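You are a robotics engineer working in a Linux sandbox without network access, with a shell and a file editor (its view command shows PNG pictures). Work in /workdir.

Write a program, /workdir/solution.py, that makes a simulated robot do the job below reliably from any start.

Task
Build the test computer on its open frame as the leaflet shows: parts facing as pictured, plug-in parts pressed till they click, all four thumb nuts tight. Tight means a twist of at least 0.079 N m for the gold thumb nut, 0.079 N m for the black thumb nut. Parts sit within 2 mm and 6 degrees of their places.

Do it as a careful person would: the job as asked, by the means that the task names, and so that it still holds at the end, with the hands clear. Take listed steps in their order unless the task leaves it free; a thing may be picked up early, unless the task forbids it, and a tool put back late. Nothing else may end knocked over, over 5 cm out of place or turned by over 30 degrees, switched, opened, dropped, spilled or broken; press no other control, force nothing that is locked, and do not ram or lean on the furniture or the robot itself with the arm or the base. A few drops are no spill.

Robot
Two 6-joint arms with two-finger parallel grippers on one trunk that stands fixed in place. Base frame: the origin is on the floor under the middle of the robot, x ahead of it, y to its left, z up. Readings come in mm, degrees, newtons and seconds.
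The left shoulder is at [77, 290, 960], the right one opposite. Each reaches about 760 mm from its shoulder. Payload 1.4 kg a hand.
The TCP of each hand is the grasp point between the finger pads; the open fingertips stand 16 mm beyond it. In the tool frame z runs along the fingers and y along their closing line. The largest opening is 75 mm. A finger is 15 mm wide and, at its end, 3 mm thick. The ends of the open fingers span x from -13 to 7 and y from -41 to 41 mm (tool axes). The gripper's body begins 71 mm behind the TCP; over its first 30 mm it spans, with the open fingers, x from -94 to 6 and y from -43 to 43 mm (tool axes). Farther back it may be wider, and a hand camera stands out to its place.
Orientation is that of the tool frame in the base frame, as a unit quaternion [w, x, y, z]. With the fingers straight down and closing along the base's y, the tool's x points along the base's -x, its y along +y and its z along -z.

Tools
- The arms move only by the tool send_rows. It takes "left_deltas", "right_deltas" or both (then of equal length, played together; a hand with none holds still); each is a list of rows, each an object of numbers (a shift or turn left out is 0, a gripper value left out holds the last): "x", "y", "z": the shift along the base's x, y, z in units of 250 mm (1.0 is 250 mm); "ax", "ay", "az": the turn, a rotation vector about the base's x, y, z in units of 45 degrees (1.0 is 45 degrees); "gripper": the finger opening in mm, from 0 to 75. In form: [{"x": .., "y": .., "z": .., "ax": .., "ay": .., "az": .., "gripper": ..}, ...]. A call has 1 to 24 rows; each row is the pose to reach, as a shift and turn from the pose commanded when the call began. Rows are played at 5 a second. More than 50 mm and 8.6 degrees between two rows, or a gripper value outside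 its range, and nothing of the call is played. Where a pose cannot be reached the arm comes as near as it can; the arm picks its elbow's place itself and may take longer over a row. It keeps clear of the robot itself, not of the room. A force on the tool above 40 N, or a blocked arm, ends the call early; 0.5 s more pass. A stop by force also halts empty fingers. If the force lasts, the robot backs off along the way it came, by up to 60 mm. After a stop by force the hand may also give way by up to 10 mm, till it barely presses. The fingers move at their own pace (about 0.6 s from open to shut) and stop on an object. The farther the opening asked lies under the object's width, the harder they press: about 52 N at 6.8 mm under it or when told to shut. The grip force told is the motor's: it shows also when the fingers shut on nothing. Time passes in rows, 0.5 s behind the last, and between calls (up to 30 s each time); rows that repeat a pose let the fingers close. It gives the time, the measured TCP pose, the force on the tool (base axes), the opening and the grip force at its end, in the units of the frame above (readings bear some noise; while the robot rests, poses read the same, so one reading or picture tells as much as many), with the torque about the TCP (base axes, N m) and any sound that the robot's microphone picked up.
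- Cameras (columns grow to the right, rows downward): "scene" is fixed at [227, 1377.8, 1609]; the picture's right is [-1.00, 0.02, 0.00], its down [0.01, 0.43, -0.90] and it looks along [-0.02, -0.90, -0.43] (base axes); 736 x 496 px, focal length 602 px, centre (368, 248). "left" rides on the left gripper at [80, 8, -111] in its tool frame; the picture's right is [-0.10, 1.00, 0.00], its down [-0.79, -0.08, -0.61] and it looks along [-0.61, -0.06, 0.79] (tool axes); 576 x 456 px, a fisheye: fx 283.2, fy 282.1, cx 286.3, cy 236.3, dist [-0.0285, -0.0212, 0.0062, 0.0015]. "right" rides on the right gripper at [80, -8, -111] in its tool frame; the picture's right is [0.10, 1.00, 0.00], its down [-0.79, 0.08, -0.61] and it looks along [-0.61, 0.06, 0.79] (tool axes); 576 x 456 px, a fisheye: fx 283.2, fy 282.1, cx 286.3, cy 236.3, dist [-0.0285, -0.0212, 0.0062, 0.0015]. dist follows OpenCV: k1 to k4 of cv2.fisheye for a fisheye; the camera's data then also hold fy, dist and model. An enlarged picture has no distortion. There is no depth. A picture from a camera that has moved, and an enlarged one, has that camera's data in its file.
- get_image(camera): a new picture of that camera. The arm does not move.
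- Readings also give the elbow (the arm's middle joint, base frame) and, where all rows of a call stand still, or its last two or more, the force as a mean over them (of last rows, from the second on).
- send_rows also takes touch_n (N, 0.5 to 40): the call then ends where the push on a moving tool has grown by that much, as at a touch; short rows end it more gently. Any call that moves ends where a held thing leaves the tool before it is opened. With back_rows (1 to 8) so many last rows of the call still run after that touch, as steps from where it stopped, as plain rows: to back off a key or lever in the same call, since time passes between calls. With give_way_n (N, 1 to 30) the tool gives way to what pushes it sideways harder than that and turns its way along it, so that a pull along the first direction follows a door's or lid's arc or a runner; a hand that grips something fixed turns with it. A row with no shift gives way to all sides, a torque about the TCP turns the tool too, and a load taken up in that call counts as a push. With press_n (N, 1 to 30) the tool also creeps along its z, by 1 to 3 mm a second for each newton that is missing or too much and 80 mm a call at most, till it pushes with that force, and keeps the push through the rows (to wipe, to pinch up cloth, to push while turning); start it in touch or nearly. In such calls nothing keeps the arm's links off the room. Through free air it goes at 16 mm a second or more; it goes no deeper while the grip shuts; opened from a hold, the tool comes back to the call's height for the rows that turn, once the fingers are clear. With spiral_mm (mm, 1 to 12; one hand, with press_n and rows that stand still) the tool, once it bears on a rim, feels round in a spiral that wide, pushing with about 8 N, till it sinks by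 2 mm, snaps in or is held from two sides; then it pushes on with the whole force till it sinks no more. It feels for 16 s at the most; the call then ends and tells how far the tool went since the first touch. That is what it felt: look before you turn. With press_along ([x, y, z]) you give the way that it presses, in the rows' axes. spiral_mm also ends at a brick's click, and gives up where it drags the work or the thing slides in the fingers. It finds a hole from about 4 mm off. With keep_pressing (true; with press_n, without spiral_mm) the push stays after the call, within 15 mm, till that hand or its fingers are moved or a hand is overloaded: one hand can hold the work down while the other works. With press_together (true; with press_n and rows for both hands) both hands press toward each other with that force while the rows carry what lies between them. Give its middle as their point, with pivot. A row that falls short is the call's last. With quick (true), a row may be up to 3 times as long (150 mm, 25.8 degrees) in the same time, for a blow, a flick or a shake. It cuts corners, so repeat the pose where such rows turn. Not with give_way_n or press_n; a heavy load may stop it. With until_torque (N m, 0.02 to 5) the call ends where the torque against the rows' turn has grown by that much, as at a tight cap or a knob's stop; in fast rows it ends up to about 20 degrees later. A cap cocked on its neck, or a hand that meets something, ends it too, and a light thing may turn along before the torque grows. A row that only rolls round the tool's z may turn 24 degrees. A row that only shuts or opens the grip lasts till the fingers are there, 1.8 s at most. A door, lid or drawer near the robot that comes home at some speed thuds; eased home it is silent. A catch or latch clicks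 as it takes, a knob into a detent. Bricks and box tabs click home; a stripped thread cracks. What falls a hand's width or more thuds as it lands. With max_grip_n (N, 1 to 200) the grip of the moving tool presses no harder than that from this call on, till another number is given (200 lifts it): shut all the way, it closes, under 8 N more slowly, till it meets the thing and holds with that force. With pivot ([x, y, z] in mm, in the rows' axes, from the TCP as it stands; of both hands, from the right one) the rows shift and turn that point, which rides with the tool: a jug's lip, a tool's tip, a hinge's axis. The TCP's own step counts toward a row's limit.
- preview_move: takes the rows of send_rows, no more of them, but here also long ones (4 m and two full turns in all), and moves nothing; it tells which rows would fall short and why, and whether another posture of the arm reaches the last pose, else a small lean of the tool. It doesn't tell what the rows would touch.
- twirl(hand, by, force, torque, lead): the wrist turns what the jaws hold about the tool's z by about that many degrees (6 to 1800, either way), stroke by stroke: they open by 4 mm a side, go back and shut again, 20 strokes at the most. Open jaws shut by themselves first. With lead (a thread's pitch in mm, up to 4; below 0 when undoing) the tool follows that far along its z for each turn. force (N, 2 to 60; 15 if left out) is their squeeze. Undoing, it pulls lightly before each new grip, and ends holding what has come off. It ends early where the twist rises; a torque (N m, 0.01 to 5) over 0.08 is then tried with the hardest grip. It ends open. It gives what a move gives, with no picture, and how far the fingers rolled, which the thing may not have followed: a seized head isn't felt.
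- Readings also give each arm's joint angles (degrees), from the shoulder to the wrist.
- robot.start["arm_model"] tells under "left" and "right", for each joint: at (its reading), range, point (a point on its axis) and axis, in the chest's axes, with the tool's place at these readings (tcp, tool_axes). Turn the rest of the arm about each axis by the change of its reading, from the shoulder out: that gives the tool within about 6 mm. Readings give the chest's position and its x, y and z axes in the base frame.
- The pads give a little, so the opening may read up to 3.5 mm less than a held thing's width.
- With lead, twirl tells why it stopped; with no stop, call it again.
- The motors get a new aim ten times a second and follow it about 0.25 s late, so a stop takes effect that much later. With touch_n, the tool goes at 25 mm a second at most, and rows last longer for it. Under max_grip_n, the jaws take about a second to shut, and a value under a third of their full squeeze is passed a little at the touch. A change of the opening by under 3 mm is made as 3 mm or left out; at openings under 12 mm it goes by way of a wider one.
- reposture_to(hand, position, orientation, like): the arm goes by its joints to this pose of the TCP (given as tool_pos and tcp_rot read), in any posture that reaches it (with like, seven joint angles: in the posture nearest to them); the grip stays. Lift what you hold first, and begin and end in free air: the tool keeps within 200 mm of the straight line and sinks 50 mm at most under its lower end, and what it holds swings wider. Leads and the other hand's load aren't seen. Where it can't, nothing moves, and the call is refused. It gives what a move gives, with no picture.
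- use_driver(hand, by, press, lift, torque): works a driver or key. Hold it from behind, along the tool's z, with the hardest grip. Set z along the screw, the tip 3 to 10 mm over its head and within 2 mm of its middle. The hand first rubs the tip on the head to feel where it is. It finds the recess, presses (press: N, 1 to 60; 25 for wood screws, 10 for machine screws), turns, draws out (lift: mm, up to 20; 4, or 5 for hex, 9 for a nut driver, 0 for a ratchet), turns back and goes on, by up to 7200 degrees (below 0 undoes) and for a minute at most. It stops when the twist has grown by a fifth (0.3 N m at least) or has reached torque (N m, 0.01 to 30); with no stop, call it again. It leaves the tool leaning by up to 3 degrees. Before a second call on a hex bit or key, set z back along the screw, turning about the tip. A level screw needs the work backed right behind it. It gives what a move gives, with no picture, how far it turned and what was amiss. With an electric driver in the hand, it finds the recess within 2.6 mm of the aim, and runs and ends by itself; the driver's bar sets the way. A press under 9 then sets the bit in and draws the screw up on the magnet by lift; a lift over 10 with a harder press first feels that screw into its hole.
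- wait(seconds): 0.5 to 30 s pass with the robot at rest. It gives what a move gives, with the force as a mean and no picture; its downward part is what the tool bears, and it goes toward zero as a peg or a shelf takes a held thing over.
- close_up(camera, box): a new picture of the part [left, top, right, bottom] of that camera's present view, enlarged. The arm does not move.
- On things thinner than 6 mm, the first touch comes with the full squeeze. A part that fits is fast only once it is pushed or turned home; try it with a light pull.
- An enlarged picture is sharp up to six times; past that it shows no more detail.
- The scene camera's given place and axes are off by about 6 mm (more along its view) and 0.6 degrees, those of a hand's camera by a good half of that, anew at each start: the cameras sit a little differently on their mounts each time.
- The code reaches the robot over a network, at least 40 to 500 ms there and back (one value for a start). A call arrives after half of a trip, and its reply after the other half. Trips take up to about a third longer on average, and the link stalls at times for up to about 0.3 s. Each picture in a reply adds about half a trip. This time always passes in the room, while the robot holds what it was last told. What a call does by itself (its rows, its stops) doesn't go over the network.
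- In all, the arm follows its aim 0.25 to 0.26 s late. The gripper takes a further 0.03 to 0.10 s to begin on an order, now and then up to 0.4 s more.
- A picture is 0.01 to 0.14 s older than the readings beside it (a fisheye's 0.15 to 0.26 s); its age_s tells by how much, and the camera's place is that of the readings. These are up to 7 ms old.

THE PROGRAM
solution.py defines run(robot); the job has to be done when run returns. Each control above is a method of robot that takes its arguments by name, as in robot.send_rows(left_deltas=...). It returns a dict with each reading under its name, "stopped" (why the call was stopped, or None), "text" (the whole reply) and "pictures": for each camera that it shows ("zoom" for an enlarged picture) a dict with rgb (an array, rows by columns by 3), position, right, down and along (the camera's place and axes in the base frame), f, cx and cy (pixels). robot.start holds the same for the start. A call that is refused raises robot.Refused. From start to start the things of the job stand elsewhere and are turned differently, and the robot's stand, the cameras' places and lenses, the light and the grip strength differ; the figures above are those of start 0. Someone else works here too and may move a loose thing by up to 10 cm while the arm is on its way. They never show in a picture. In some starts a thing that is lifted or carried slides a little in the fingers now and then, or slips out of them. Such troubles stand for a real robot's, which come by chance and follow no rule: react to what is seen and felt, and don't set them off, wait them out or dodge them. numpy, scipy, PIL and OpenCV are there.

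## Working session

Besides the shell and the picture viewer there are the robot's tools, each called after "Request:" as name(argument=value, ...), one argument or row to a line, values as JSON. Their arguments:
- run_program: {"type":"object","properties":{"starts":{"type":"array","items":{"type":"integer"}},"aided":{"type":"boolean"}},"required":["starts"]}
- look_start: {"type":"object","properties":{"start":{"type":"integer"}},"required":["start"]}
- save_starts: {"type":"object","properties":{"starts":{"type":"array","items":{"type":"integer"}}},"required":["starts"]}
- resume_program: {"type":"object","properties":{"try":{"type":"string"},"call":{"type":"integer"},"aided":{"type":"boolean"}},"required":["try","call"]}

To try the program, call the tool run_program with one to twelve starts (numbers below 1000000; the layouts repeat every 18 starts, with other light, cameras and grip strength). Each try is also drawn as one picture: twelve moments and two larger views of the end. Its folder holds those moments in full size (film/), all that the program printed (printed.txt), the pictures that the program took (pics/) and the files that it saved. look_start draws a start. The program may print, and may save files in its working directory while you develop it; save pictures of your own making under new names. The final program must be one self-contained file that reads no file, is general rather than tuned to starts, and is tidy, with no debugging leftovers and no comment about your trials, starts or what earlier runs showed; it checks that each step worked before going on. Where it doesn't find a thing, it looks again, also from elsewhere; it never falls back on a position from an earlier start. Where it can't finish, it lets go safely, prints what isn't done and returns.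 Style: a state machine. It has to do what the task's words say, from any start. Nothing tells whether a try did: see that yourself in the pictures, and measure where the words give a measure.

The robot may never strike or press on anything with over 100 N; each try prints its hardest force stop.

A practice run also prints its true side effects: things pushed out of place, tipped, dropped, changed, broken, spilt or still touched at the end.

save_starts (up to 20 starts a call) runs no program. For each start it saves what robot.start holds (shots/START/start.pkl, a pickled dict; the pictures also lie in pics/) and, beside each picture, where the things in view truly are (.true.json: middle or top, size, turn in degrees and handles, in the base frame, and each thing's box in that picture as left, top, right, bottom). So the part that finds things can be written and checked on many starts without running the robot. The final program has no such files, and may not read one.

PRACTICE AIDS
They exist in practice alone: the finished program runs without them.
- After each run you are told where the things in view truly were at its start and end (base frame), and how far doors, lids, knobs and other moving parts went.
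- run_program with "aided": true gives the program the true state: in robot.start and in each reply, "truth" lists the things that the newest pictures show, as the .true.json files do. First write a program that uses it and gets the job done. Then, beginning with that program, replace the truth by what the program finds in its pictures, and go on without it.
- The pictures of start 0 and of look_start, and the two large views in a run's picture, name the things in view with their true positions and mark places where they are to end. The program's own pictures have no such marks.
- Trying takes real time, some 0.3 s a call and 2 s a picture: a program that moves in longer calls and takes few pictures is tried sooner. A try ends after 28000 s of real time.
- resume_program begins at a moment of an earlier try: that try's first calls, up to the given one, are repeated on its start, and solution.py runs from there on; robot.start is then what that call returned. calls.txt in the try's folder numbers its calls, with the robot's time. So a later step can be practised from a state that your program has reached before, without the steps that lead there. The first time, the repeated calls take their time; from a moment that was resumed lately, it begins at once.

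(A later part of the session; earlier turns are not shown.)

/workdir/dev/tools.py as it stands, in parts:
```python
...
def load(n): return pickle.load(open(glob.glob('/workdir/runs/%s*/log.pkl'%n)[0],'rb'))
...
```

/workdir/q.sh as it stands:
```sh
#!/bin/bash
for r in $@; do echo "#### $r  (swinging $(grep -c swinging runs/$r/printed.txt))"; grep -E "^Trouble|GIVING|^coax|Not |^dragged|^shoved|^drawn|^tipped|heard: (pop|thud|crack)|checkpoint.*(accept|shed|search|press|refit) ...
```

```bash
cd /workdir && ./q.sh 056_start69 | tail -80; grep -n "fan" src/d_models.py src/d_parts.py src/i_skills.py src/j_job.py src/g_sight.py src/h_plan.py src/h_slide.py src/e_world.py | head -80
```

```text
#### 056_start69  (swinging 45)
  drawn [-62.79  16.82   0.  ] [-62.34  26.7   -0.66] (67.58999641456717, 1.968437156960955) [ 9.8 -0.2 -6.2] 8.4
  drawn [-65.   0.   0.] [-65.1    0.17   1.64] (65.05213710242246, 1.2996911302240162) [10.   2.1 -5.8] 8.1
  drawn [-48.3  -12.94   0.  ] [-74.3  -24.73  -0.  ] (77.02747688787417, 6.301805673296086) [  5.8  -3.1 -10.5] 8.6
201 accept mainboard t=428; 224 accept processor t=481; 246 accept contact frame t=530; 271 press cooler t=602; 287 accept cooler t=642; 
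  coax fan drag right -30.88 20.0 [-35.83 -70.83   0.  ] [ 765.   -250.    751.47]
  coax fan drag right -17.85 20.0 [-19.94 -28.18   0.  ] [ 805.   -205.    749.36]
  dragged [-19.94 -28.18   0.  ] [-15.21 -29.34  -0.77] [2.3 1.2 3.9]
  coax fan drag right -31.67 20.0 [-18.79 -39.11   0.  ] [ 775.   -245.    749.41]
  dragged [-18.79 -39.11   0.  ] [-21.69 -35.73  -7.86] [3.8 2.6 2.1]
  coax fan drag right -32.08 20.0 [-20.2  -37.65   0.  ] [ 770.   -260.    748.85]
  dragged [-20.2  -37.65   0.  ] [-24.08 -30.45  -8.72] [2.7 3.6 2.6]
  coax fan drag right -32.6 20.0 [-18.22 -40.91   0.  ] [ 770.   -265.    748.84]
  dragged [-18.22 -40.91   0.  ] [-21.8  -32.9   -8.84] [1.4 2.8 3.2]
  coax fan drag right -33.17 20.0 [-22.29 -39.67   0.  ] [ 765.   -265.    748.79]
  dragged [-22.29 -39.67   0.  ] [-22.31 -43.81  -0.95] [0.6 1.8 4.4]
  coax fan drag right -16.66 0.0 [-19.8 -42.2   0. ] [ 750. -300.  749.]
  dragged [-19.8 -42.2   0. ] [-14.95 -39.08  19.25] [-3.6  1.2  5.9]
  coax fan drag right -24.57 20.0 [-13.97 -12.95   0.  ] [ 765.   -295.    748.81]
  dragged [-13.97 -12.95   0.  ] [-12.04 -13.61  -1.04] [2.6 2.  4.3]
  coax fan drag right -12.32 0.0 [-19.71 -26.73   0.  ] [ 750.   -320.    748.75]
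  dragged [-19.71 -26.73   0.  ] [-21.02 -29.59  -0.45] [2.5 1.1 5.3]
  coax fan drag right -22.48 20.0 [-13.39 -19.22   0.  ] [ 740.   -340.    748.53]
  dragged [-13.39 -19.22   0.  ] [-16.69 -26.8   -0.41] [1.6 0.3 3.7]
  coax fan drag right -34.89 20.0 [-39.48 -63.68   0.  ] [ 705.   -405.    748.69]
  dragged [-39.48 -63.68   0.  ] [-44.27 -51.62  -8.03] [2.5 3.1 5.1]
(1 searches) 
  coax fan drag right -38.66 20.0 [-32.54 -59.48   0.  ] [ 705.   -405.    750.91]
  dragged [-32.54 -59.48   0.  ] [-37.9  -69.51  -8.67] [0.3 1.6 2.5]
  coax fan drag right -41.32 20.0 [-45.99 -14.27   0.  ] [ 670.   -420.    750.73]
  dragged [-45.99 -14.27   0.  ] [-48.1  -11.97  -7.79] [3.8 2.1 2.7]
  coax fan drag right -41.34 20.0 [-47.02 -13.04   0.  ] [ 670.   -420.    750.51]
  dragged [-47.02 -13.04   0.  ] [-52.31 -17.97  -8.53] [ 2.2 -0.8  4.3]
  coax fan drag right -54.13 0.0 [-124.29   -5.1     0.  ] [ 560.  -420.   750.5]
  dragged [-124.29   -5.1     0.  ] [-124.56   -4.3     1.05] [2.4 0.  5.6]
  coax fan drag right -62.32 54.0 [-121.64    2.55    0.  ] [ 440.   -420.    750.94]
  dragged [-121.64    2.55    0.  ] [-122.22    0.24    0.97] [ 2.9 -0.1  4.5]
  coax fan tip_up right 9.01 0.0 None [ 441.79 -360.67  744.  ]
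  tipped [-1.23 -5.51  0.62] [1.5 0.6 5.3]
559 press fan t=1356; 578 press fan t=1411; 596 press fan t=1453; 615 press fan t=1498; 635 press fan t=1542; 654 press fan t=1584; 
  Not sure: the fan is down in its socket, but no click was heard
673 accept fan t=1625; 
  coax button drag right -36.14 0.0 [-9.4  39.38  0.  ] [ 674.29 -151.13  747.95]
(1 searches) 
  coax button drag right -27.99 0.0 [-2.96 40.4   0.  ] [ 680.95 -160.42  747.99]
  dragged [-2.96 40.4   0.  ] [26.32 13.25 31.69] [-4.8 -5.2 12.2]
(1 searches) 
  Trouble in 'search': the right arm was stopped: stopped in row 24 (right hand): the arm was blocked
(1 searches) 
  coax button drag right -39.42 0.0 [ 2.03 61.53  0.  ] [ 673.02 -167.91  747.98]
  dragged [ 2.03 61.53  0.  ] [ 2.97 72.48 -0.59] [ 0.9 -0.8  4.8]
  coax button drag right -33.53 0.0 [-27.56  56.56   0.  ] [ 659.36 -108.91  748.07]
  dragged [-27.56  56.56   0.  ] [-31.82  65.1  -12.92] [-1.5 -1.8  1.3]
(2 searches) 
  coax button drag right -38.43 0.0 [-30.91  40.61   0.  ] [644.15 -94.7  750.78]
  dragged [-30.91  40.61   0.  ] [-49.41  56.99 -16.4 ] [ 0.4 -0.4  1.4]
(1 searches) 
  coax button drag right -45.37 0.0 [-68.67  12.38   0.  ] [ 590.6  -105.53  747.98]
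  dragged [-68.67  12.38   0.  ] [-67.39  12.3   -1.3 ] [ 2.5 -0.2  3.6]
  coax button drag right -43.33 0.0 [-43.65  10.66   0.  ] [555.91 -95.51 747.84]
  dragged [-43.65  10.66   0.  ] [-44.18  11.25  -0.6 ] [ 0.9 -0.3  2.7]
  coax button drag right -44.99 0.0 [-47.99  -5.24   0.  ] [ 512.34 -100.29  747.65]
  dragged [-47.99  -5.24   0.  ] [-60.65 -11.36 -14.51] [1.8 1.1 0.2]
(3 searches) 
  Trouble in 'pick': the fingers do not get round the button
  Trouble in 'pick': the fingers do not get round the button
  Trouble in 'pick': the fingers do not get round the button
953 accept button t=2307; 985 press card t=2386; 1004 press card t=2437; 1017 press card t=2465; 1036 press card t=2516; 1058 press card t=2568; 
  !!!! TIME CAP

src/d_models.py:168:def fan_model():
src/d_models.py:169:    """Origin: the fan's middle. The grille with the bright hub faces -x."""
src/d_models.py:187:           "card": (52, -97.3, 92, 8.3, 12.3), "fan": (-11.2, 60, 32, 87, 15.8), "cooler": (102, 60, 44, 44, 14.7)}
src/d_parts.py:108:        "fan": Kind(fan_model(), (46, 48, 48), 0.8, [Pinch((0, 0, 0), ALONG_X, 25, 80, 80)],
src/i_skills.py:77:             ("fan", on_board(x + CRADLE_AT[0], y, 7.6 + CRADLE_AT[2] + 40), 18.0, "plugged", 10.0, 6.0),
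src/i_skills.py:370:        """Pushes the flat fan against a tray's edge and rolls it up on end over that edge."""
src/g_sight.py:18:          ("fan", in_holder("fan", 44), (1, 1, 0.5, 1, 2, 1))]
src/h_plan.py:480:        """The strip beside the rack, if a flat fan is yet to be tipped up there."""
src/h_plan.py:482:        return [(strip, self.scene.bench.pose) for fan in self.scene.named("fan") if fan.local is not None and lean(fan.pose) > 60]
src/h_slide.py:47:    """Tool poses and forces that roll the flat fan up over a tray's edge, which is the y axis, with x into the tray."""
src/h_slide.py:68:    """Plans to slide a thing with the fingertips until it can be grasped, or, for the flat fan, tipped up."""
src/h_slide.py:105:        """The move that tips the flat fan up at the best place along the trays' edges."""
src/h_slide.py:137:                if not paired or thing.name == "fan" and not roll:
```

```bash
cd /workdir && sed -n 140,212p src/d_models.py && cat src/d_parts.py
```

```text
    return Shape([box((-35, 35), (-3.5, 3.5), (0, 8), BLACK), box((-35, 35), (-3.5, 3.5), (8, 100), (70, 126, 130)),
                  box((-35.3, -20.1), (-3.8, 3.8), (94.3, 100.1), SNOW),
                  box((-28.2, 28.2), (-3.55, 0), (31.5, 79.6), SNOW),
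                  box((-28.2, 28.2), (-3.55, 0), (79.6, 92), (225, 125, 45))])


def card_model():
    return Shape([box((-72, 70.2), (-0.8, 0.8), (9.3, 68), (128, 60, 62)), box((-42.5, 42.5), (-0.8, 0.8), (0, 9.3), CONTACTS),
                  box((-66, 43.5), (0.8, 15.9), (16.2, 66), BLACK), box((70.2, 71.2), (-1.8, 17), (9.6, 77.4), SILVER),
                  box((57, 70.2), (0.8, 12.1), (24, 52.6), (42, 74, 125))])


CRADLE_AT = (-34.0, 0.0, 28.0)


def cooler_model():
    x = CRADLE_AT[0]
    solids = [box((-18.5, 18.5), (-18.5, 18.5), (0, 13), COPPER),
              box((-17.9, 17.9), (-39.9, 39.9), (35.5, 103.8), (140, 142, 143)),
              box((-17.9, 17.9), (-39.9, 39.9), (103.8, 105.8), GREY),
              *well(x, 0, (31.8, 86.6), (26, 46), 3, BLACK, BEVEL), box(span(x, 31.8), (-43.3, 43.3), (26, 28), BLACK)]
    for side in (1, -1):
        solids += [rod(11 * k, side * 26, 6.6, (105.8, 107.9), COPPER, sides=8, start=22.5) for k in (-1, 0, 1)]
        solids += [box((-14.3, 14.3), sorted(side * np.array(ys)), zs, None, sharp=False)
                   for ys, zs in (((8.5, 19), (13, 20)), ((12, 27), (20, 27)), ((19, 29.5), (27, 35.5)))]
    return Shape(solids)


def fan_model():
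    """Origin: the fan's middle. The grille with the bright hub faces -x."""
    solids = [box((-12.5, 12.5), (-40, 40), (-40, 40), (46, 48, 48))]
    for side, hub in ((-1, SILVER), (1, (46, 48, 48))):
        face = pose((12.5 * side, 0, 0), ry(90 * side))
        solids += [rod(0, 0, 75, (0, 0.02), None, face, sharp=False), rod(0, 0, 27.6, (0, 0.5), hub, face, sharp=side < 0)]
        solids += [rod(i * 35.4, j * 35.4, 6, (0, 0.05), SILVER, face, sides=10) for i in (1, -1) for j in (1, -1)]
    return Shape(solids)


def board_tray_model():
    """Origin: on the bench under the middle of the mainboard."""
    return Shape([box((-192.9, 73), (-104, 104), (0, 4), TRAY), *(box((-60, 60), span(side * 50, 18), (4, 19.9), TRAY) for side in (1, -1)),
                  box(span(-150, 22), span(60, 22), (4, 16), TRAY),
                  *(box(span(-150, 24), span(-35 + side * 28.3, 15.5), (4, 16), TRAY) for side in (1, -1))])


HOLDERS = {"near memory": (-115.2, 30, 8.3, 140, 12), "far memory": (-72.3, 30, 8.3, 140, 12),
           "power": (-93.2, -87.2, 57.3, 15, 13.2), "drive": (32, -33, 77, 14.3, 24.4),
           "card": (52, -97.3, 92, 8.3, 12.3), "fan": (-11.2, 60, 32, 87, 15.8), "cooler": (102, 60, 44, 44, 14.7)}


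def rack_model():
    """The tray with the upright holders. Origin: on the bench under its middle."""
    solids = [box((-141, 141), (-119.7, 119.7), (0, 4), TRAY)]
    for x, y, length, width, height in HOLDERS.values():
        solids += well(x, y, (length, width), (4, height), 3, TRAY, BEVEL)
    return Shape(solids)


MAT, BENCH_TOP = (110, 138, 152), 740.0
BENCH_X, BENCH_Y, RACK_AT = (-240.0, 560.0), (-780.0, 175.0), (-51.9, -535.0, 0.0)


def mat_model():
    """The mat, the leaflet's stand and a keep-out block over other people's things."""
    leaflet = pose((284, -221, 0), rz(-5))
    return Shape([Solid(oblong((-122, 95), (-205, 205), 0), oblong((60, 95), (-205, 205), 270), None, leaflet, sharp=False),
                  box(BENCH_X, (-1600, BENCH_Y[1]), (-30, 0), MAT, sharp=False),
                  box(BENCH_X, (-1600, BENCH_Y[0]), (0, 7), None, sharp=False),
                  box(BENCH_X, (-1600, BENCH_Y[0] - 100), (0, 90), None, sharp=False)])


def trays():
    return [(board_tray_model(), pose()), (rack_model(), pose(RACK_AT))]


# --------------------------------------------------------------------- kinds

class Pinch:
    """Two opposite faces for the fingers: their middle, the direction across them and their measures."""

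    def __init__(self, middle, across, width, length, height, bites=(7.0, 13.0, 22.0), up=UP):
        self.middle, self.across, self.width = np.array(middle, float), np.array(across, float), width
        self.face = np.array([np.cross(up, across), up], float)
        self.size, self.bites = np.array([length, height], float), bites


class Mark:
    """A telling colour of a shape, where it is and about how much of it shows."""

    def __init__(self, shape, colour):
        marked = [solid for solid in shape.solids if np.abs(solid.colour - colour).max() < 25]
        areas = np.array([ConvexHull(solid.corners).area for solid in marked])
        self.colour, self.patch = colour, min(areas.sum() / 4, 1.5 * shape.radius ** 2)
        self.at = marked[areas.argmax()].corners.mean(0) if areas.max() > 0.4 * areas.sum() else shape.middle


class Kind:
    """A sort of thing: its shape, telling colours, weight in newtons, how often it repeats round z and where to press it."""

    def __init__(self, shape, colours, weight, pinches=(), repeats=1, centre=None, rests=None, crown=(0, 0), bored=False):
        self.shape, self.weight, self.pinches, self.repeats, self.bored = shape, weight, pinches, repeats, bored
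        self.marks = [Mark(shape, colour) for colour in np.reshape(colours, (-1, 3)).astype(float)]
        self.centre = shape.middle if centre is None else np.array(centre, float)
        self.rests = rests or self.find_rests()
        above = np.array([(*crown, 150.0)]) + [(x, y, 0) for x in (-3, 0, 3) for y in (-3, 0, 3)]
        self.crown = np.array([*crown, 150 - min(150, *(shape.cast(point, -UP[None])[0][0] for point in above))])

    def skin(self):
        """Points on its outside, for checking that it is carried clear."""
        hull = ConvexHull(self.shape.corners)
        sides = self.shape.corners[np.vstack([hull.simplices[:, :2], hull.simplices[:, 1:], hull.simplices[:, ::2]])]
        points = np.vstack([self.shape.corners[hull.vertices], points_along(sides, 6.0)[0]])
        return points[spaced(points, range(len(points)), 9.0, 400)]

    def stands(self):
        """The poses in which it may be left. A small thing may also be left leaning, to fall onto its foot."""
        turns = [pose(axes=rz(angle)) for angle in range(0, 360, 360 // min(self.repeats, 4))]
        stands = [rest @ each for rest in self.rests for each in ([pose()] if rest[2, 2] > 0.99 else turns) if rest[2, 2] > -0.9]
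        leaning = [pose(axes=turn(21.0 * rz(angle)[:, 0])) for angle in range(0, 360, 90) if self.shape.radius < 20]
        return stands, [raised(frame, -apply(frame, self.shape.corners)[:, 2].min()) for frame in leaning]

    def find_rests(self):
        """The poses in which it lies firmly on a level top, upright ones first."""
        hull = ConvexHull(self.shape.corners)
        rests, seen = [], []
        for plane in sorted(hull.equations, key=lambda plane: plane[2]):
            down = plane[:3]
            key = np.r_[down[2], math.hypot(*down[:2]) * np.exp(1j * self.repeats * math.atan2(down[1], down[0]))]
            if any(np.abs(key - other).max() < 0.1 for other in seen):
                continue
            hinge = np.cross(down, -UP) if abs(down[2]) < 0.9999 else np.array([1.0, 0.0, 0.0])
            rest = pose(axes=turn(unit(hinge) * math.degrees(math.acos(np.clip(-down[2], -1, 1)))))
            centre, corners = apply(rest, self.centre), apply(rest, self.shape.corners)
            floor = corners[:, 2].min()
            foot = cv2.convexHull(corners[corners[:, 2] < floor + 0.1, :2].astype(np.float32))
            if cv2.pointPolygonTest(foot, tuple(centre[:2]), True) > 0.09 * (centre[2] - floor):
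                seen.append(key)
                rests.append(shifted(rest, (-centre[0], -centre[1], -floor)))
        return rests


ALONG_X, ALONG_Y = (1, 0, 0), (0, 1, 0)


def square_pinches(width, zs):
    return [Pinch((0, 0, sum(zs) / 2), across, width, width, zs[1] - zs[0]) for across in (ALONG_X, ALONG_Y)]


def nut_kind(colour):
    pinches = [Pinch((0, 0, 6.8), rz(angle)[:, 0], 13.5, 13.5, 13.5, (7.0, 10.0)) for angle in range(0, 180, 15)]
    return Kind(nut_model(colour), colour, 0.1, pinches, 16, bored=True)


def catalogue():
    spacers = [Pinch((x, y, PLATE_TOP + 5), rz(angle)[:, 0], 8.5, 9, 10, (7.5,)) for x, y in STUDS for angle in (0, 60, 120)]
    cooler = [Pinch((0, 0, 70.6), ALONG_X, 35.8, 79.8, 70.3), *square_pinches(37, (0, 13)),
              *(Pinch((0, y, 70.6), UP, 70.3, 50, 35.8, (9.0, 13.0), ALONG_X) for y in (-6, 0, 6)),
              *(Pinch((x, side * 41.8, 39), ALONG_Y, 3, 26, 14, (10.0, 12.0)) for x in (-28, -30, -32) for side in (1, -1))]
    card = [Pinch((-11, 7.5, 41), ALONG_Y, 16.7, 109, 50), Pinch((-11, 8.3, 41.1), UP, 49.8, 50, 15, (11.0,), ALONG_Y),
            Pinch((0, 0, 34), UP, 68, 50, 3.4, (6.2,), ALONG_Y)]
    processor = [*(Pinch((0, 0, 2.3), across, 40, 26, 4.7, (4.0,)) for across in (ALONG_X, ALONG_Y)),
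                 Pinch((0, 0, 2.35), UP, 4.7, 37, 37, (11.0,), ALONG_X)]
    contact_frame = [Pinch((0, 0, 3.5), ALONG_X, 54, 50, 7, (6.0, 8.0)),
                     *(Pinch((0, side * 45, 3.5), ALONG_X, 18, 12, 7, (6.0, 8.0)) for side in (1, -1)),
                     *(Pinch((side * 23, 0, 3.5), UP, 7, 50, 8, (9.0,), ALONG_X) for side in (1, -1))]
    return {
        "frame": Kind(frame_model(), (60, 61, 61), 24.0, spacers),
        "mainboard": Kind(board_model(), GREEN, 3.4, [Pinch((-53.5, 0, 3.5), ALONG_X, 27.3, 50, 7, (6.0,))], centre=(15, 0, 5)),
        "gold nut": nut_kind(GOLD),
        "black nut": nut_kind(BLACK),
        "processor": Kind(processor_model(), (SILVER, GREEN, SCARLET), 0.3, processor),
        "contact frame": Kind(contact_frame_model(), RED, 0.3, contact_frame, 2),
        "heat sink": Kind(heat_sink_model(), (34, 57, 96), 0.1, square_pinches(20, (0, 17.9)), 4, (0, 0, 7)),
        "power module": Kind(power_model(), ((175, 148, 50), GREY), 0.3, [Pinch((-8, 0.2, 24), ALONG_Y, 8.1, 30, 25),
                                                                          Pinch((0, 0, 5.5), ALONG_X, 50, 8, 11, (6.5,))]),
        "memory": Kind(memory_model(), (94, 72, 140), 0.3, [Pinch((0, 0, 20), ALONG_X, 7, 129, 24),
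                                                            Pinch((0, 0, 16.4), UP, 32.8, 50, 6.8, (5.8,), ALONG_X)]),
        "cooler": Kind(cooler_model(), (COPPER, BLACK), 2.5, cooler, centre=(-3, 0, 52)),
        "fan": Kind(fan_model(), (46, 48, 48), 0.8, [Pinch((0, 0, 0), ALONG_X, 25, 80, 80)],
                    rests=[pose((0, 0, 40)), *(pose((0, 0, 12.5), ry(angle)) for angle in (90, -90))]),
        "button": Kind(button_model(), BLACK, 0.1, square_pinches(16, (0.8, 17.1)), 4),
        "drive": Kind(drive_model(), (70, 126, 130), 0.6, [Pinch((0, 0, 50), ALONG_Y, 7, 70, 100),
                                                           Pinch((0, 0, 40), ALONG_X, 70, 7, 50, (6.0,))]),
        "card": Kind(card_model(), ((128, 60, 62), BLACK), 1.5, card, crown=(0, 9.5)),
    }
```

```bash
cd /workdir && cat src/i_skills.py | sed -n 1,140p
```

```text
# ---------------------------------------------------------------------- goals

class Seat:
    """Where a part belongs. rim: how far above it the part meets its socket. early: how far above it to let go.
    lee: how far toward the near side to come down, so as to pass a tall neighbour."""

    good_enough = 10.0

    def __init__(self, computer, name, local, rim, way="laid", early=0.0, lee=0.0):
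        self.computer, self.name, self.local, self.rim, self.early, self.lee = computer, name, local, rim, early, lee
        self.screwed, self.plugged = way == "screwed", way == "plugged"
        self.forces = () if early else (6, 12, 18, 23, 27) if self.plugged else (5,)
        self.snug, self.fast, self.presses, self.hardest, self.turned, self.slant = False, False, 0, 0.0, 0.0, 0.0

    def poses(self, kind):
        count = 24 if kind.repeats > 4 else kind.repeats
        return np.array([self.computer.pose @ self.local @ pose(axes=rz(360 * k / count)) for k in range(count)])

    def align(self, thing):
        """Of the poses that count as seated, settles on the one that is most like a part's."""
        self.local = inverse(self.computer.pose) @ min(self.poses(thing.kind), key=lambda place: gap(place, thing.pose)[1])

    def holds(self, across, low, high):
        """Whether a part has its foot in the socket, going by its sideways error and its least and greatest height."""
        return across < 3.0 and high < self.rim + 1.0 or across < 6.5 and low < self.rim - 2.5 and high < self.rim + 1.0

    def options(self, planner, thing, grasps):
        """The poses that count as seated, with the cost and finger room for each arm and grasp."""
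        places = self.poses(thing.kind)
        released = np.array([raised(place, 3.5 if self.screwed else self.early) for place in places])
        relief = planner.scene.relief(thing, extra=[(thing.shape, released[0])])
        costs, rooms = planner.standing_costs(grasps, released, relief, 3.0, 2.0)
        if len(places) == 2:
            costs[1] += 4.0
        if self.screwed:
            turning = np.maximum.accumulate([np.roll(costs, steps, axis=0) for steps in range(7)])
            costs = np.minimum(turning[6], turning[3] + 8.0)
        for place, side, index in np.argwhere(np.isfinite(costs) & (len(self.forces) > 1)):
            arm, frame = planner.arms[side], grasps.frames[index]
            strength = arm.strength(arm.calibration.roughly(places[place] @ frame), inverse(frame)[:3, 3])
            costs[place, side, index] += max(max(self.forces) - strength, 0.0) * (0.05 * min(self.rim, 10.0) + self.presses)
        return places, costs, rooms


class Aside:
    """Any free place on the bench outside a banned region."""

    good_enough = 40.0

    def __init__(self, banned):
        self.banned = banned

    def options(self, planner, thing, grasps):
        relief = planner.scene.relief(thing)
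        places = planner.bench_places(thing.kind, relief, thing.kind.stands[0], self.banned)
        costs, rooms = planner.taking_costs(grasps, places, relief, relief)
        return places, costs + 6.0 * (places[:, 2, 2] < 0.9)[:, None, None], rooms


def seats(computer):
    """The leaflet's steps in their order."""
    def on_board(x, y, z):
        return pose(np.add(BOARD_ON_FRAME, (x, y, z)))

    x, y = CPU_AT
    steps = [("mainboard", on_board(0, 0, 0), 9.3),
             *(("gold nut", on_board(-HOLE_SPREAD, side * HOLE_SPREAD, 0), 7.7, "screwed", 8.5) for side in (1, -1)),
             ("processor", on_board(x, y, 3.3), 2.5),
             ("contact frame", on_board(x, y, 5.9), 13.7),
             ("heat sink", on_board(-13, 53, 1), 3.8, "plugged"),
             *(("black nut", on_board(x, y + side * STUD_SPREAD, 12.9), 6.7, "screwed", 6.5) for side in (1, -1)),
             ("power module", on_board(-4, -76, 1), 9.9, "plugged"),
             *(("memory", on_board(slot, 0, 1), 5.9, "plugged") for slot in (-44, -63)),
             ("cooler", on_board(x, y, 7.6), 5.3, "plugged"),
             ("fan", on_board(x + CRADLE_AT[0], y, 7.6 + CRADLE_AT[2] + 40), 18.0, "plugged", 10.0, 6.0),
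             ("button", pose((-62, -99, PLATE_TOP)), 5.2, "plugged"),
             ("drive", pose((35, -101, PLATE_TOP + 1)), 21.0, "plugged"),
             ("card", on_board(16, 76, 1), 9.3, "plugged")]
    return [Seat(computer, *step) for step in steps]


# --------------------------------------------------------------------- skills

OUTLOOKS = (((400, 430, 1000), 10, 5), ((400, 150, 1000), -20, 5), ((500, 130, 990), -25, 20), ((520, 380, 990), -15, 20))
NOOKS = (((370, 300, 950), 0, -12), ((600, 220, 935), -10, 30), ((370, 150, 945), -45, -8), ((570, 70, 935), -30, 30),
         ((400, 400, 945), 45, 0), ((600, 400, 935), 10, 30))


class Skills:
    """What the hands can do, each with a check that it worked."""

    def __init__(self, scene):
        self.scene, self.planner, self.arms = scene, Planner(scene), scene.arms

    # ---- moving and looking

    def other(self, arm):
        return self.arms[arm is self.arms[0]]

    def travel(self, arm, q):
        arm.watching = False
        if self.scene.bench.local is None or not arm.oriented:
            arm.follow([q])
        else:
            arm.follow(self.planner.way(arm, q), 40.0 if arm.load is None else 30.0 if arm.load.shape.radius > 20 else 16.0)

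    def go(self, arm, tool):
        self.travel(arm, within_range(arm.calibration.exact(tool)))

    def park(self, arm):
        if np.abs(arm.goal - arm.resting).max() > 1.0:
            self.travel(arm, arm.resting)

    def make_way(self, arm):
        """Sends the other arm out of the way."""
        self.park(self.other(arm))

    def look_from(self, arm, outlook, first=False):
        (x, y, z), yaw, pitch = outlook
        mirror = arm.chain.mirror
        self.make_way(arm)
        if self.scene.bench.local is not None:
            ground = self.scene.relief().maps[-1].take(Relief.cells(np.array([x, y * mirror])))
            z = max(z, ground + 45.0 + 2.0 * (0 if arm.load is None else arm.load.shape.radius))
        self.travel(arm, within_range(arm.chain.joints(pose((x, y * mirror, z), hand_axes(yaw * mirror, pitch)))))
        if arm.load is None and arm.opening < 70:
            arm.grip(75)
        if not arm.oriented:
            self.scene.calibrate(arm)
        if first:
            self.scene.orient(arm)
        if arm.oriented:
            self.scene.scan(arm)

    def look_over(self, thing, swing):
        """Scans the surroundings of a thing, or of the place where it was lost, with the nearer hand."""
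        point = thing.last[:3, 3] if thing.local is None else thing.middle
        arm = min(self.arms, key=lambda arm: norm((point - arm.chain.base)[:2]))
```

```bash
cd /workdir && ls shots | head -30; python3 - <<'E'
import json,glob
for n in (0,1,3,4,6,9,15,17):
    for f in sorted(glob.glob(f'shots/{n}/pics/*.true.json')):
        d=json.load(open(f))
        L=d if isinstance(d,list) else d.get('things',d)
        for t in L:
            if 'fan' in json.dumps(t): print(n,f[-20:],t)
E
ls runs/056_start69 | head; ls runs/056_start69/pics | wc -l
```

```text
0
1
10
11
12
13
14
15
16
17
2
3
4
5
6
7
8
9
0 s/000_left.true.json {'name': 'cooler fan', 'centre': [432.0, -299.0, 755.0], 'size': [80.0, 25.0, 80.0], 'yaw': -7.0, 'tilt': 93, 'foot_top_z': [740.0, 769.0], 'box': [47, 196, 90, 242]}
0 /000_right.true.json {'name': 'cooler fan', 'centre': [432.0, -299.0, 755.0], 'size': [80.0, 25.0, 80.0], 'yaw': -7.0, 'tilt': 93, 'foot_top_z': [740.0, 769.0], 'box': [133, 168, 196, 240]}
0 /000_scene.true.json {'name': 'cooler fan', 'centre': [432.0, -299.0, 755.0], 'size': [80.0, 25.0, 80.0], 'yaw': -7.0, 'tilt': 93, 'foot_top_z': [740.0, 769.0], 'box': [276, 259, 308, 278]}
1 s/000_left.true.json {'name': 'cooler fan', 'centre': [502.0, -80.0, 784.0], 'size': [80.0, 25.0, 80.0], 'yaw': -90.0, 'tilt': 0, 'foot_top_z': [744.0, 824.0], 'box': [27, 281, 70, 326]}
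1 /000_right.true.json {'name': 'cooler fan', 'centre': [502.0, -80.0, 784.0], 'size': [80.0, 25.0, 80.0], 'yaw': -90.0, 'tilt': 0, 'foot_top_z': [744.0, 824.0], 'box': [309, 235, 355, 279]}
1 /000_scene.true.json {'name': 'cooler fan', 'centre': [502.0, -80.0, 784.0], 'size': [80.0, 25.0, 80.0], 'yaw': -90.0, 'tilt': 0, 'foot_top_z': [744.0, 824.0], 'box': [548, 122, 567, 144]}
3 s/000_left.true.json {'name': 'cooler fan', 'centre': [397.0, -178.0, 754.0], 'size': [80.0, 25.0, 80.0], 'yaw': 84.0, 'tilt': 85, 'foot_top_z': [738.0, 771.0], 'box': [11, 211, 42, 252]}
3 /000_right.true.json {'name': 'cooler fan', 'centre': [397.0, -178.0, 754.0], 'size': [80.0, 25.0, 80.0], 'yaw': 84.0, 'tilt': 85, 'foot_top_z': [738.0, 771.0], 'box': [411, 210, 469, 268]}
3 /000_scene.true.json {'name': 'cooler fan', 'centre': [397.0, -178.0, 754.0], 'size': [80.0, 25.0, 80.0], 'yaw': 84.0, 'tilt': 85, 'foot_top_z': [738.0, 771.0], 'box': [293, 249, 324, 270]}
4 s/000_left.true.json {'name': 'cooler fan', 'centre': [335.0, -436.0, 752.0], 'size': [80.0, 25.0, 80.0], 'yaw': 166.0, 'tilt': 90, 'foot_top_z': [740.0, 765.0], 'box': [-17, 207, -11, 233]}
4 /000_right.true.json {'name': 'cooler fan', 'centre': [335.0, -436.0, 752.0], 'size': [80.0, 25.0, 80.0], 'yaw': 166.0, 'tilt': 90, 'foot_top_z': [740.0, 765.0], 'box': [92, 105, 153, 181]}
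4 /000_scene.true.json {'name': 'cooler fan', 'centre': [335.0, -436.0, 752.0], 'size': [80.0, 25.0, 80.0], 'yaw': 166.0, 'tilt': 90, 'foot_top_z': [740.0, 765.0], 'box': [245, 268, 268, 281]}
6 s/000_left.true.json {'name': 'cooler fan', 'centre': [534.0, -427.0, 752.0], 'size': [80.0, 25.0, 80.0], 'yaw': -5.0, 'tilt': 90, 'foot_top_z': [740.0, 765.0]}
6 /000_right.true.json {'name': 'cooler fan', 'centre': [534.0, -427.0, 752.0], 'size': [80.0, 25.0, 80.0], 'yaw': -5.0, 'tilt': 90, 'foot_top_z': [740.0, 765.0], 'box': [110, 199, 162, 254]}
6 /000_scene.true.json {'name': 'cooler fan', 'centre': [534.0, -427.0, 752.0], 'size': [80.0, 25.0, 80.0], 'yaw': -5.0, 'tilt': 90, 'foot_top_z': [740.0, 765.0], 'box': [585, 152, 613, 166]}
9 s/000_left.true.json {'name': 'cooler fan', 'centre': [712.0, -278.0, 756.0], 'size': [80.0, 25.0, 80.0], 'yaw': -9.0, 'tilt': 89, 'foot_top_z': [740.0, 772.0], 'box': [44, 308, 76, 336]}
9 /000_right.true.json {'name': 'cooler fan', 'centre': [712.0, -278.0, 756.0], 'size': [80.0, 25.0, 80.0], 'yaw': -9.0, 'tilt': 89, 'foot_top_z': [740.0, 772.0], 'box': [212, 298, 252, 331]}
9 /000_scene.true.json {'name': 'cooler fan', 'centre': [712.0, -278.0, 756.0], 'size': [80.0, 25.0, 80.0], 'yaw': -9.0, 'tilt': 89, 'foot_top_z': [740.0, 772.0], 'box': [647, 232, 658, 243]}
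15 s/000_left.true.json {'name': 'cooler fan', 'centre': [791.0, -180.0, 752.0], 'size': [80.0, 25.0, 80.0], 'yaw': -145.0, 'tilt': 90, 'foot_top_z': [740.0, 765.0], 'box': [81, 328, 112, 357]}
15 /000_right.true.json {'name': 'cooler fan', 'centre': [791.0, -180.0, 752.0], 'size': [80.0, 25.0, 80.0], 'yaw': -145.0, 'tilt': 90, 'foot_top_z': [740.0, 765.0], 'box': [254, 304, 304, 330]}
15 /000_scene.true.json {'name': 'cooler fan', 'centre': [791.0, -180.0, 752.0], 'size': [80.0, 25.0, 80.0], 'yaw': -145.0, 'tilt': 90, 'foot_top_z': [740.0, 765.0], 'box': [630, 222, 655, 234]}
17 s/000_left.true.json {'name': 'cooler fan', 'centre': [356.0, -21.0, 752.0], 'size': [80.0, 25.0, 80.0], 'yaw': 92.0, 'tilt': 90, 'foot_top_z': [740.0, 765.0], 'box': [202, 152, 269, 213]}
17 /000_right.true.json {'name': 'cooler fan', 'centre': [356.0, -21.0, 752.0], 'size': [80.0, 25.0, 80.0], 'yaw': 92.0, 'tilt': 90, 'foot_top_z': [740.0, 765.0], 'box': [386, 132, 461, 198]}
17 /000_scene.true.json {'name': 'cooler fan', 'centre': [356.0, -21.0, 752.0], 'size': [80.0, 25.0, 80.0], 'yaw': 92.0, 'tilt': 90, 'foot_top_z': [740.0, 765.0], 'box': [554, 248, 570, 258]}
calls.txt
ck0000.pkl
ck0000.txt
ck0061.pkl
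ck0061.txt
ck0072.pkl
ck0072.txt
ck0080.pkl
ck0080.txt
ck0090.pkl
598
```

```bash
cd /workdir && ls runs/056_start69 | grep -v '^ck\|^m[0-9]' ; ls runs/056_start69/film; ls runs/056_start69/pics | tail -5; cat runs/056_start69/pics/$(ls runs/056_start69/pics | tail -2 | head -1) | head -c 600; ls runs/*/ -d
```

```text
calls.txt
film
film.png
pics
printed.txt
solution.py
00_0s.png
01_46s.png
02_138s.png
03_221s.png
04_349s.png
05_671s.png
06_831s.png
07_1144s.png
08_1417s.png
09_1745s.png
10_2386s.png
11_2613s.png
983_zoom.png
984_zoom.json
984_zoom.png
992_zoom.json
992_zoom.png
{"position": [308.1, -526.4, 779.2], "right": [-0.7542, 0.6563, 0.0173], "down": [0.0176, -0.0061, 0.9998], "along": [0.6563, 0.7544, -0.007], "f": 1525.0, "cx": 290.0, "cy": 410.8, "age_s": 0.223}runs/002_start1/
runs/003_start0/
runs/004_start0/
runs/005_start0/
runs/006_start0/
runs/007_start0/
runs/008_start0/
runs/009_start0/
runs/010_start0/
runs/011_start0/
runs/012_start15/
runs/013_start0/
runs/013_start15/
runs/014_start10/
runs/015_start10/
runs/016_start10/
runs/017_start0/
runs/018_start0/
runs/019_start0/
runs/020_start0/
runs/020_start1/
runs/020_start2/
runs/020_start3/
runs/020_start4/
runs/020_start5/
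runs/020_start6/
runs/020_start7/
runs/020_start8/
runs/021_start11/
runs/021_start14/
runs/021_start15/
runs/021_start16/
runs/021_start17/
runs/021_start9/
runs/022_start10/
runs/022_start4/
runs/023_start0/
runs/023_start10/
runs/024_start0/
runs/024_start10/
runs/025_start0/
runs/025_start10/
runs/026_start10/
runs/027_start10/
runs/028_start10/
runs/029_start10/
runs/030_start10/
runs/031_start10/
runs/032_start10/
runs/033_start10/
runs/034_start10/
runs/035_start10/
runs/036_start10/
runs/037_start10/
runs/038_start10/
runs/039_start10/
runs/039_start7/
runs/040_start7/
runs/041_start10/
runs/042_start11/
runs/042_start13/
runs/043_start11/
runs/043_start4/
runs/044_start7/
runs/045_start22/
runs/045_start33/
runs/046_start0/
runs/047_start18/
runs/047_start24/
runs/048_start24/
runs/049_start23/
runs/049_start24/
runs/050_start25/
runs/050_start28/
runs/051_start27/
runs/051_start34/
runs/052_start26/
runs/052_start51/
runs/053_start51/
runs/054_start19/
runs/054_start30/
runs/055_start45/
runs/055_start52/
runs/056_start63/
runs/056_start69/
runs/057_start22/
runs/057_start4/
```

```bash
cd /workdir && cat src/h_slide.py
```

```text
# ------------------------------------------------- things that no grasp fits

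class Chart:
    """The cheapest ways along which a thing can slide from where it lies."""

    STEP = 5

    def __init__(self, thing, relief, arms):
        hull = ConvexHull((apply(thing.pose, thing.shape.corners) - thing.middle)[:, :2])
        inner, outer = -hull.equations[:, 2].max(), np.linalg.norm(hull.points, axis=1).max()
        floor = max(relief.heights(thing.middle[:2] + 0.8 * hull.points[hull.vertices]).min() - BENCH_TOP, 0.0)
        tall, low, edge = (relief.spaces(*limits)[::self.STEP, ::self.STEP]
                           for limits in ((-np.inf, floor + 6.0), (-np.inf, floor + 2.0), (-1.0, np.inf)))
        self.points = np.moveaxis(np.indices(tall.shape), 0, -1) * self.STEP + Relief.CORNER
        reach = np.min([np.linalg.norm(self.points - arm.chain.base[:2], axis=-1) for arm in arms], axis=0)
        danger = sum(weight * np.maximum(need - space, 0) for weight, need, space in (
            (0.6, outer + 6, tall), (6.0, inner + 2, tall), (0.2, outer + 4, low), (3.0, inner + 2, low),
            (0.5, 45, edge), (8.0, 18, edge), (0.03, reach, 520)))
        index, links = np.arange(tall.size).reshape(tall.shape), []
        for step in itertools.product(range(-2, 3), repeat=2):
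            if math.gcd(*step) == 1:
                here, there = index[2:-2, 2:-2].ravel(), np.roll(index, step, (0, 1))[2:-2, 2:-2].ravel()
                worse = np.maximum(danger.flat[there] - danger.flat[here], 0)
                links.append((self.STEP * norm(step) * (1 + 0.05 * danger.flat[there]) + 4.0 * worse, here, there))
        weights, *ends = map(np.concatenate, zip(*links))
        graph = coo_matrix((weights, ends), (tall.size,) * 2)
        self.costs, self.before = dijkstra(graph, indices=self.cell(thing.middle), return_predecessors=True)

    def cell(self, point):
        cells = np.rint((point[..., :2] - Relief.CORNER) / self.STEP).astype(int)
        return np.ravel_multi_index(tuple(np.moveaxis(cells, -1, 0)), self.points.shape[:2], mode="clip")

    def legs(self, goal):
        """Ends of straight first legs of the way to a point."""
        cells = [self.cell(goal)]
        while self.before[cells[-1]] >= 0:
            cells.append(self.before[cells[-1]])
        way = np.vstack([self.points.reshape(-1, 2)[cells[:0:-1]], goal[:2]])
        straight = [k for k in range(1, len(way)) if norm(way[k] - way[0]) < 130
                    and np.abs((way[:k] - way[0]) @ unit(way[k] - way[0])[::-1].dot(np.diag((1, -1)))).max() < 5.0]
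        return [way[k] for k in sorted({math.ceil(share * max(straight, default=0)) for share in (1.0, 0.6, 0.3)})]


def tipping_path(flip):
    """Tool poses and forces that roll the flat fan up over a tray's edge, which is the y axis, with x into the tray."""
    contact, tools, forces = np.array([-80.0, 0.0, 11.0]), [], []
    for angle in range(0, 91, 10):
        axes = hand_axes(180, np.interp(angle, (0, 90), (-20, 0))) @ rz(flip)
        tools.append(pose(ry(angle) @ contact - axes @ rz(-flip) @ (2.8 if flip else 6.6, 0, TIP), axes))
        forces.append(-6.0 * unit(ry(angle) @ contact))
    return np.array(tools), np.array(forces)


@functools.lru_cache(maxsize=None)
def pointings():
    """Poses of a shut hand whose lowest point is the origin, each with its roll."""
    result = []
    for yaw, pitch, roll in itertools.product(range(-90, 91, 15), (0, 15, 30, 45, 55, 64), (0, 60, -60, 90, -90, 115, -115)):
        axes = hand_axes(yaw, pitch) @ rz(roll)
        tips = SHUT_TIPS @ axes.T
        result.append((pose(-tips[tips[:, 2] < tips[:, 2].min() + 0.3].mean(0), axes), roll))
    return result


class Coaxer:
    """Plans to slide a thing with the fingertips until it can be grasped, or, for the flat fan, tipped up."""

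    def __init__(self, planner):
        self.planner, self.scene, self.arms = planner, planner.scene, planner.arms

    def plan(self, thing):
        if not self.scene.is_loose(thing):
            return None
        relief, here = self.scene.relief(thing), self.scene.grounded(thing)
        lying = settled(thing.kind, here, apply(here, thing.shape.corners)[:, 2].min())
        if np.ptp(apply(lying, thing.shape.corners)[:, 2]) > 35:
            return self.shove(thing, relief)
        chart = Chart(thing, relief, self.arms)
        if (lying @ grasps_of(thing.kind).frames)[:, 2, 2].min() < -0.12:
            goal = self.handy_place(thing, here, lying, relief, chart)
            return None if goal is None else self.stroke(thing, relief, chart, goal, 0.0)
        tipping = self.tipping(thing, relief, chart)
        if tipping is None:
            return None
        goal = apply(tipping.place, (-48, 0, 0))
        askew = wrap(heading(tipping.place) - math.degrees(math.atan2(thing.pose[1, 1], thing.pose[0, 1])), 90)
        depth, along, _ = apply(inverse(tipping.place), thing.middle)
        if -64 < depth < -36 and abs(along) < 9 and abs(askew) < 16:
            return tipping
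        return self.stroke(thing, relief, chart, goal, askew)

    def handy_place(self, thing, here, lying, relief, chart):
        """The point nearest along the chart where the thing is easy to grasp, unless it is so where it lies."""
        points, grasps = chart.points[::3, ::3].reshape(-1, 2), grasps_of(thing.kind)
        points = points[np.argsort(chart.costs[chart.cell(points)])][6:1500]
        for part in np.array_split(points, 30) if self.unease(thing, here[None], relief)[0] > 9.5 else ():
            places = np.array([shifted(lying, np.r_[point - thing.middle[:2], 0]) for point in part])
            costs = (self.planner.taking_costs(grasps, places, relief, relief)[0] + grasps.costs).min((1, 2))
            if costs.min() < 9.0:
                return part[np.argmin(costs + chart.costs[chart.cell(part)] / 25)]

    def tipping(self, thing, relief, chart):
        """The move that tips the flat fan up at the best place along the trays' edges."""
        walls = []
        for tray, frame in trays():
            corners = apply(self.scene.bench.pose @ frame, tray.solids[0].corners[4:])
            for first, last in zip(corners, np.roll(corners, -1, 0)):
                along = unit(last - first)
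                axes = np.c_[np.cross(UP, along), -along, UP]
                walls += [pose(first + along * length, axes) for length in np.arange(25, norm(last - first) - 25, 4)]
        walls = np.array(walls)
        lying, standing, near = (relief.heights(placed(walls, sheet(oblong(xs, (-half, half), 0), 2.0))).max(1) - BENCH_TOP
                                 for xs, half in (((-92, -3), 44), ((2, 17), 44), ((2, 25), 54)))
        middles = placed(walls, np.array([[-48.0, 0, 0]]))[:, 0]
        aside = np.abs(np.einsum("ki,ki->k", thing.middle - middles, walls[:, :3, 1]))
        extra = chart.costs[chart.cell(middles)] / 40 + 3.0 * (near > 5) + np.minimum(aside, 12) / 8
        good = (lying < 1) & (standing < 5) & (relief.heights(middles) > BENCH_TOP - 1)
        walls, extra, moves = walls[good], extra[good], []
        for flip, opening in ((0, 40.0), (90, 0.0), (-90, 0.0)):
            tools = tipping_path(flip)[0][::3]
            path = Grasps([shifted(tools[0], (-25, 0, 0)), *tools], [opening] * 5, np.zeros(5))
            costs = self.planner.standing_costs(path, walls, relief)[0].max(2) + extra[:, None] + abs(flip) / 30
            if np.isfinite(costs).any():
                k, side = np.unravel_index(costs.argmin(), costs.shape)
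                moves.append(Move("tip_up", self.arms[side], flip, 0.0, walls[k], opening, costs.min()))
        return min(moves, key=lambda move: move.cost, default=None)

    def touches(self, thing, way, paired):
        """Ways to set the fingertips on a thing's top. Those of a flat hand find little hold there."""
        around = [26.0 * rz(angle)[:, 0] for angle in range(0, 360, 45) if not paired]
        for offset in [-5.0 * way] if thing.shape.radius < 20 else [0 * way, *around]:
            above = thing.middle + offset + 150.0 * UP
            drop = cast([(thing.shape, thing.pose)], above, -UP[None])[0][0]
            for pointing, roll in pointings() if np.isfinite(drop) else ():
                if not paired or thing.name == "fan" and not roll:
                    cost = 0.02 * norm(offset) + 0.05 * abs(np.cross(offset, way)[2]) + 15.0 * (lean(pointing) < 145)
                    yield shifted(pointing, above - drop * UP), 54.0 * paired, cost - paired

    @staticmethod
    def brink(thing, own, way):
        """Where a thing's top ends, going from its middle in some direction. own: its relief."""
        line = thing.middle + np.outer(np.arange(thing.shape.radius), way)
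        heights = own.heights(line)
        return np.c_[line[:, :2], heights][heights > heights.max() - 1.2][-1]

    def rakes(self, thing, own, way):
        """Ways to lay the shut fingers of a flat hand over a thing's far edge."""
        edge = self.brink(thing, own, -way)
        for pointing, _ in pointings():
            ahead = unit(pointing[:3, 2] * (1, 1, 0) + 1e-6 * way)
            if lean(pointing) < 145 and ahead @ way < -0.88:
                tool = shifted(pointing, edge + 8.0 * ahead)
                points = GLOVE.at(tool[None], np.zeros(1))[0]
                yield raised(tool, (own.heights(points) - points[:, 2]).max()), 0.0, 1.0

    def straddles(self, thing, own, way):
        """Ways for a flat hand to set the pad of its upper finger on a thing's near edge, with the lower one beside it."""
        for angle in range(0, 360, 20) if thing.shape.radius > 30 else ():
            edge = self.brink(thing, own, rz(angle)[:, 0])
            offset = (edge - thing.middle) * (1, 1, 0)
            for pointing, roll in pointings():
                axes, ahead = pointing[:3, :3], unit(pointing[:3, 2] * (1, 1, 0) + 1e-6 * way)
                if abs(roll) == 90 and lean(pointing) < 140 and ahead @ unit(offset) < -0.6:
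                    tool = pose(edge + 6.0 * ahead - axes @ (0.3, 10.0 * np.sign(axes[2, 1]), TIP), axes)
                    yield tool, 20.0, 3.0 + 0.08 * abs(np.cross(offset, way)[2]) - 0.03 * offset @ way

    def sweeps(self, thing, own, way):
        """Ways to set the shut fingertips behind a thick thing, so as to push it along."""
        edge = self.brink(thing, own, -way)
        for (pointing, _), space in itertools.product(pointings(), (8.0, 13.0)) if edge[2] > BENCH_TOP + 20 else ():
            yield shifted(pointing, edge - space * way - 11.0 * UP), 0.0, 5.0 + 0.3 * space

    def stroke(self, thing, relief, chart, goal, askew):
        """The best straight slide along the way to a goal, which with two fingertips also turns the thing."""
        whole, own, moves = self.scene.relief(), Relief([(thing.shape, thing.pose)]), []
        for end in chart.legs(goal):
            shift = np.r_[end - thing.middle[:2], 0.0]
            way, angle = unit(shift), np.clip(askew, -15 - 0.5 * norm(shift), 15 + 0.5 * norm(shift))
            single = [*self.touches(thing, way, False), *self.rakes(thing, own, way), *self.straddles(thing, own, way)]
            for action, angle, holds in (("drag", angle, list(self.touches(thing, way, True))), ("drag", 0.0, single),
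                                         ("shove", 0.0, list(self.sweeps(thing, own, way)))):
                if holds:
                    places = np.array([shifted(turned_about(thing.pose, thing.middle, rz(share * angle)), share * shift)
                                       for share in (0.25, 0.5, 0.75, 1.0)])
                    cost, arm, frame, opening = self.best_hold(thing, Grasps(*zip(*holds)), places, whole, relief)
                    cost -= 12.0 * math.log(norm(shift) + 5) + 0.2 * abs(angle)
                    moves.append(Move(action, arm, frame, 0.0, places[-1], opening, cost, shift + 5.0 * way * (action == "shove")))
        return min((move for move in moves if np.isfinite(move.cost)), key=lambda move: move.cost, default=None)

    def best_hold(self, thing, holds, places, whole, relief):
        """Cost, arm, pose on the thing and opening of the best of some hand poses with which to slide it through some places."""
        holds.frames = inverse(thing.pose) @ holds.frames
        costs = self.planner.standing_costs(holds, raised(thing.pose, 3.5)[None], whole)[0][0] + holds.costs
        chosen = np.isfinite(costs).any(0)
        costs[:, chosen] += self.planner.standing_costs(holds.some(chosen), places, relief)[0].max(0)
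        side, k = np.unravel_index(costs.argmin(), costs.shape)
        return costs.min(), self.arms[side], holds.frames[k], holds.widths[k]

    def walls(self, thing):
        """Points on a thing's steep sides that a fingertip can come down to, each with a way to push there."""
        own, span = Relief([(thing.shape, thing.pose)], self.scene.bare), np.arange(-thing.shape.radius - 10, thing.shape.radius)
        for angle, aside in itertools.product(range(0, 360, 20), span[::9]):
            way = rz(angle)[:, 0]
            line = thing.middle + aside * np.cross(UP, way) + np.outer(span, way)
            heights = own.heights(line)
            steep = heights[3:] - heights[:-3] > 14
            for k in np.flatnonzero(steep[:-1] & ~steep[1:]):
                for height in {heights[k + 3] - 9.0, np.clip(BENCH_TOP + 22.0, heights[k] + 5.0, heights[k + 3] - 9.0)}:
                    start = np.r_[line[k, :2], height] - 9.0 * way
                    (far,), _, (normal,), _ = cast([(thing.shape, thing.pose)], start, way[None])
                    if far < 20 and normal @ way < -0.75:
                        yield start, start + far * way, way

    def unease(self, thing, places, relief):
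        """How hard a thing is to grasp at some places, going by its best few grasps with and without its neighbours."""
        grasps, result = grasps_of(thing.kind), 0.0
        for share, ground in ((1.0, relief), (0.4, self.scene.bare)):
            costs = (self.planner.taking_costs(grasps, places, ground, ground)[0] + grasps.costs).reshape(len(places), -1)
            result += share * np.minimum(np.sort(costs)[:, :3], 16.0).mean(1)
        return result

    def shove(self, thing, relief):
        """The sideways push after which a tall thing is likely to be easiest to grasp."""
        planner, step, pushes = self.planner, 13.0, []
        snags = relief.maps[1].take(relief.cells(apply(thing.pose, thing.kind.skin))) - apply(thing.pose, thing.kind.skin)[:, 2]
        for start, contact, way in self.walls(thing):
            places = towed(thing, contact, 6 * step * way)
            points = placed(places, thing.kind.skin)
            snag = (relief.maps[1].take(relief.cells(points)) - points[..., 2] - np.maximum(snags, 1.0)).max(1)
            free = (snag < 6.0) & (relief.heights(points).min(1) > BENCH_TOP - 1) & [gap(thing.pose, place)[1] < 55 for place in places]
            places = places[:np.argmin([*free, False])]
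            if len(places) >= 2:
                costs = np.convolve(np.r_[22.4, self.unease(thing, places, relief), 22.4], (0.3, 0.5, 0.2), "valid")
                middles = placed(places, thing.shape.middle[None])[:, 0, :2]
                reach = np.min([np.linalg.norm(middles - arm.chain.base[:2], axis=1) for arm in self.arms], axis=0)
                costs += 0.02 * np.abs(reach - 450) + 0.1 * np.maximum(reach - 640, 0)
                costs += np.maximum.accumulate(np.maximum(snag[:len(places)], 0)) + 0.03 * (contact[2] - BENCH_TOP)
                k = costs.argmin()
                pushes.append((costs[k], start, contact - start + (k + 1) * step * way, places[k]))
        whole, moves = self.scene.relief(), []
        hands = Grasps([frame for frame, _ in pointings()], np.zeros(len(pointings())), np.zeros(len(pointings())))
        for cost, start, shift, place in sorted(pushes, key=lambda push: push[0]):
            costs = np.maximum(*(planner.standing_costs(hands, pose(point)[None], ground)[0][0]
                                 for point, ground in ((start, whole), (start + shift, relief))))
            side, k = np.unravel_index(costs.argmin(), costs.shape)
            if np.isfinite(costs.min()):
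                grasp = inverse(thing.pose) @ shifted(hands.frames[k], start)
                moves.append(Move("shove", self.arms[side], grasp, 0.0, place, 0.0, cost + 0.5 * costs.min(), shift))
            if len(moves) == 12:
                break
        return min(moves, key=lambda move: move.cost, default=None)
```

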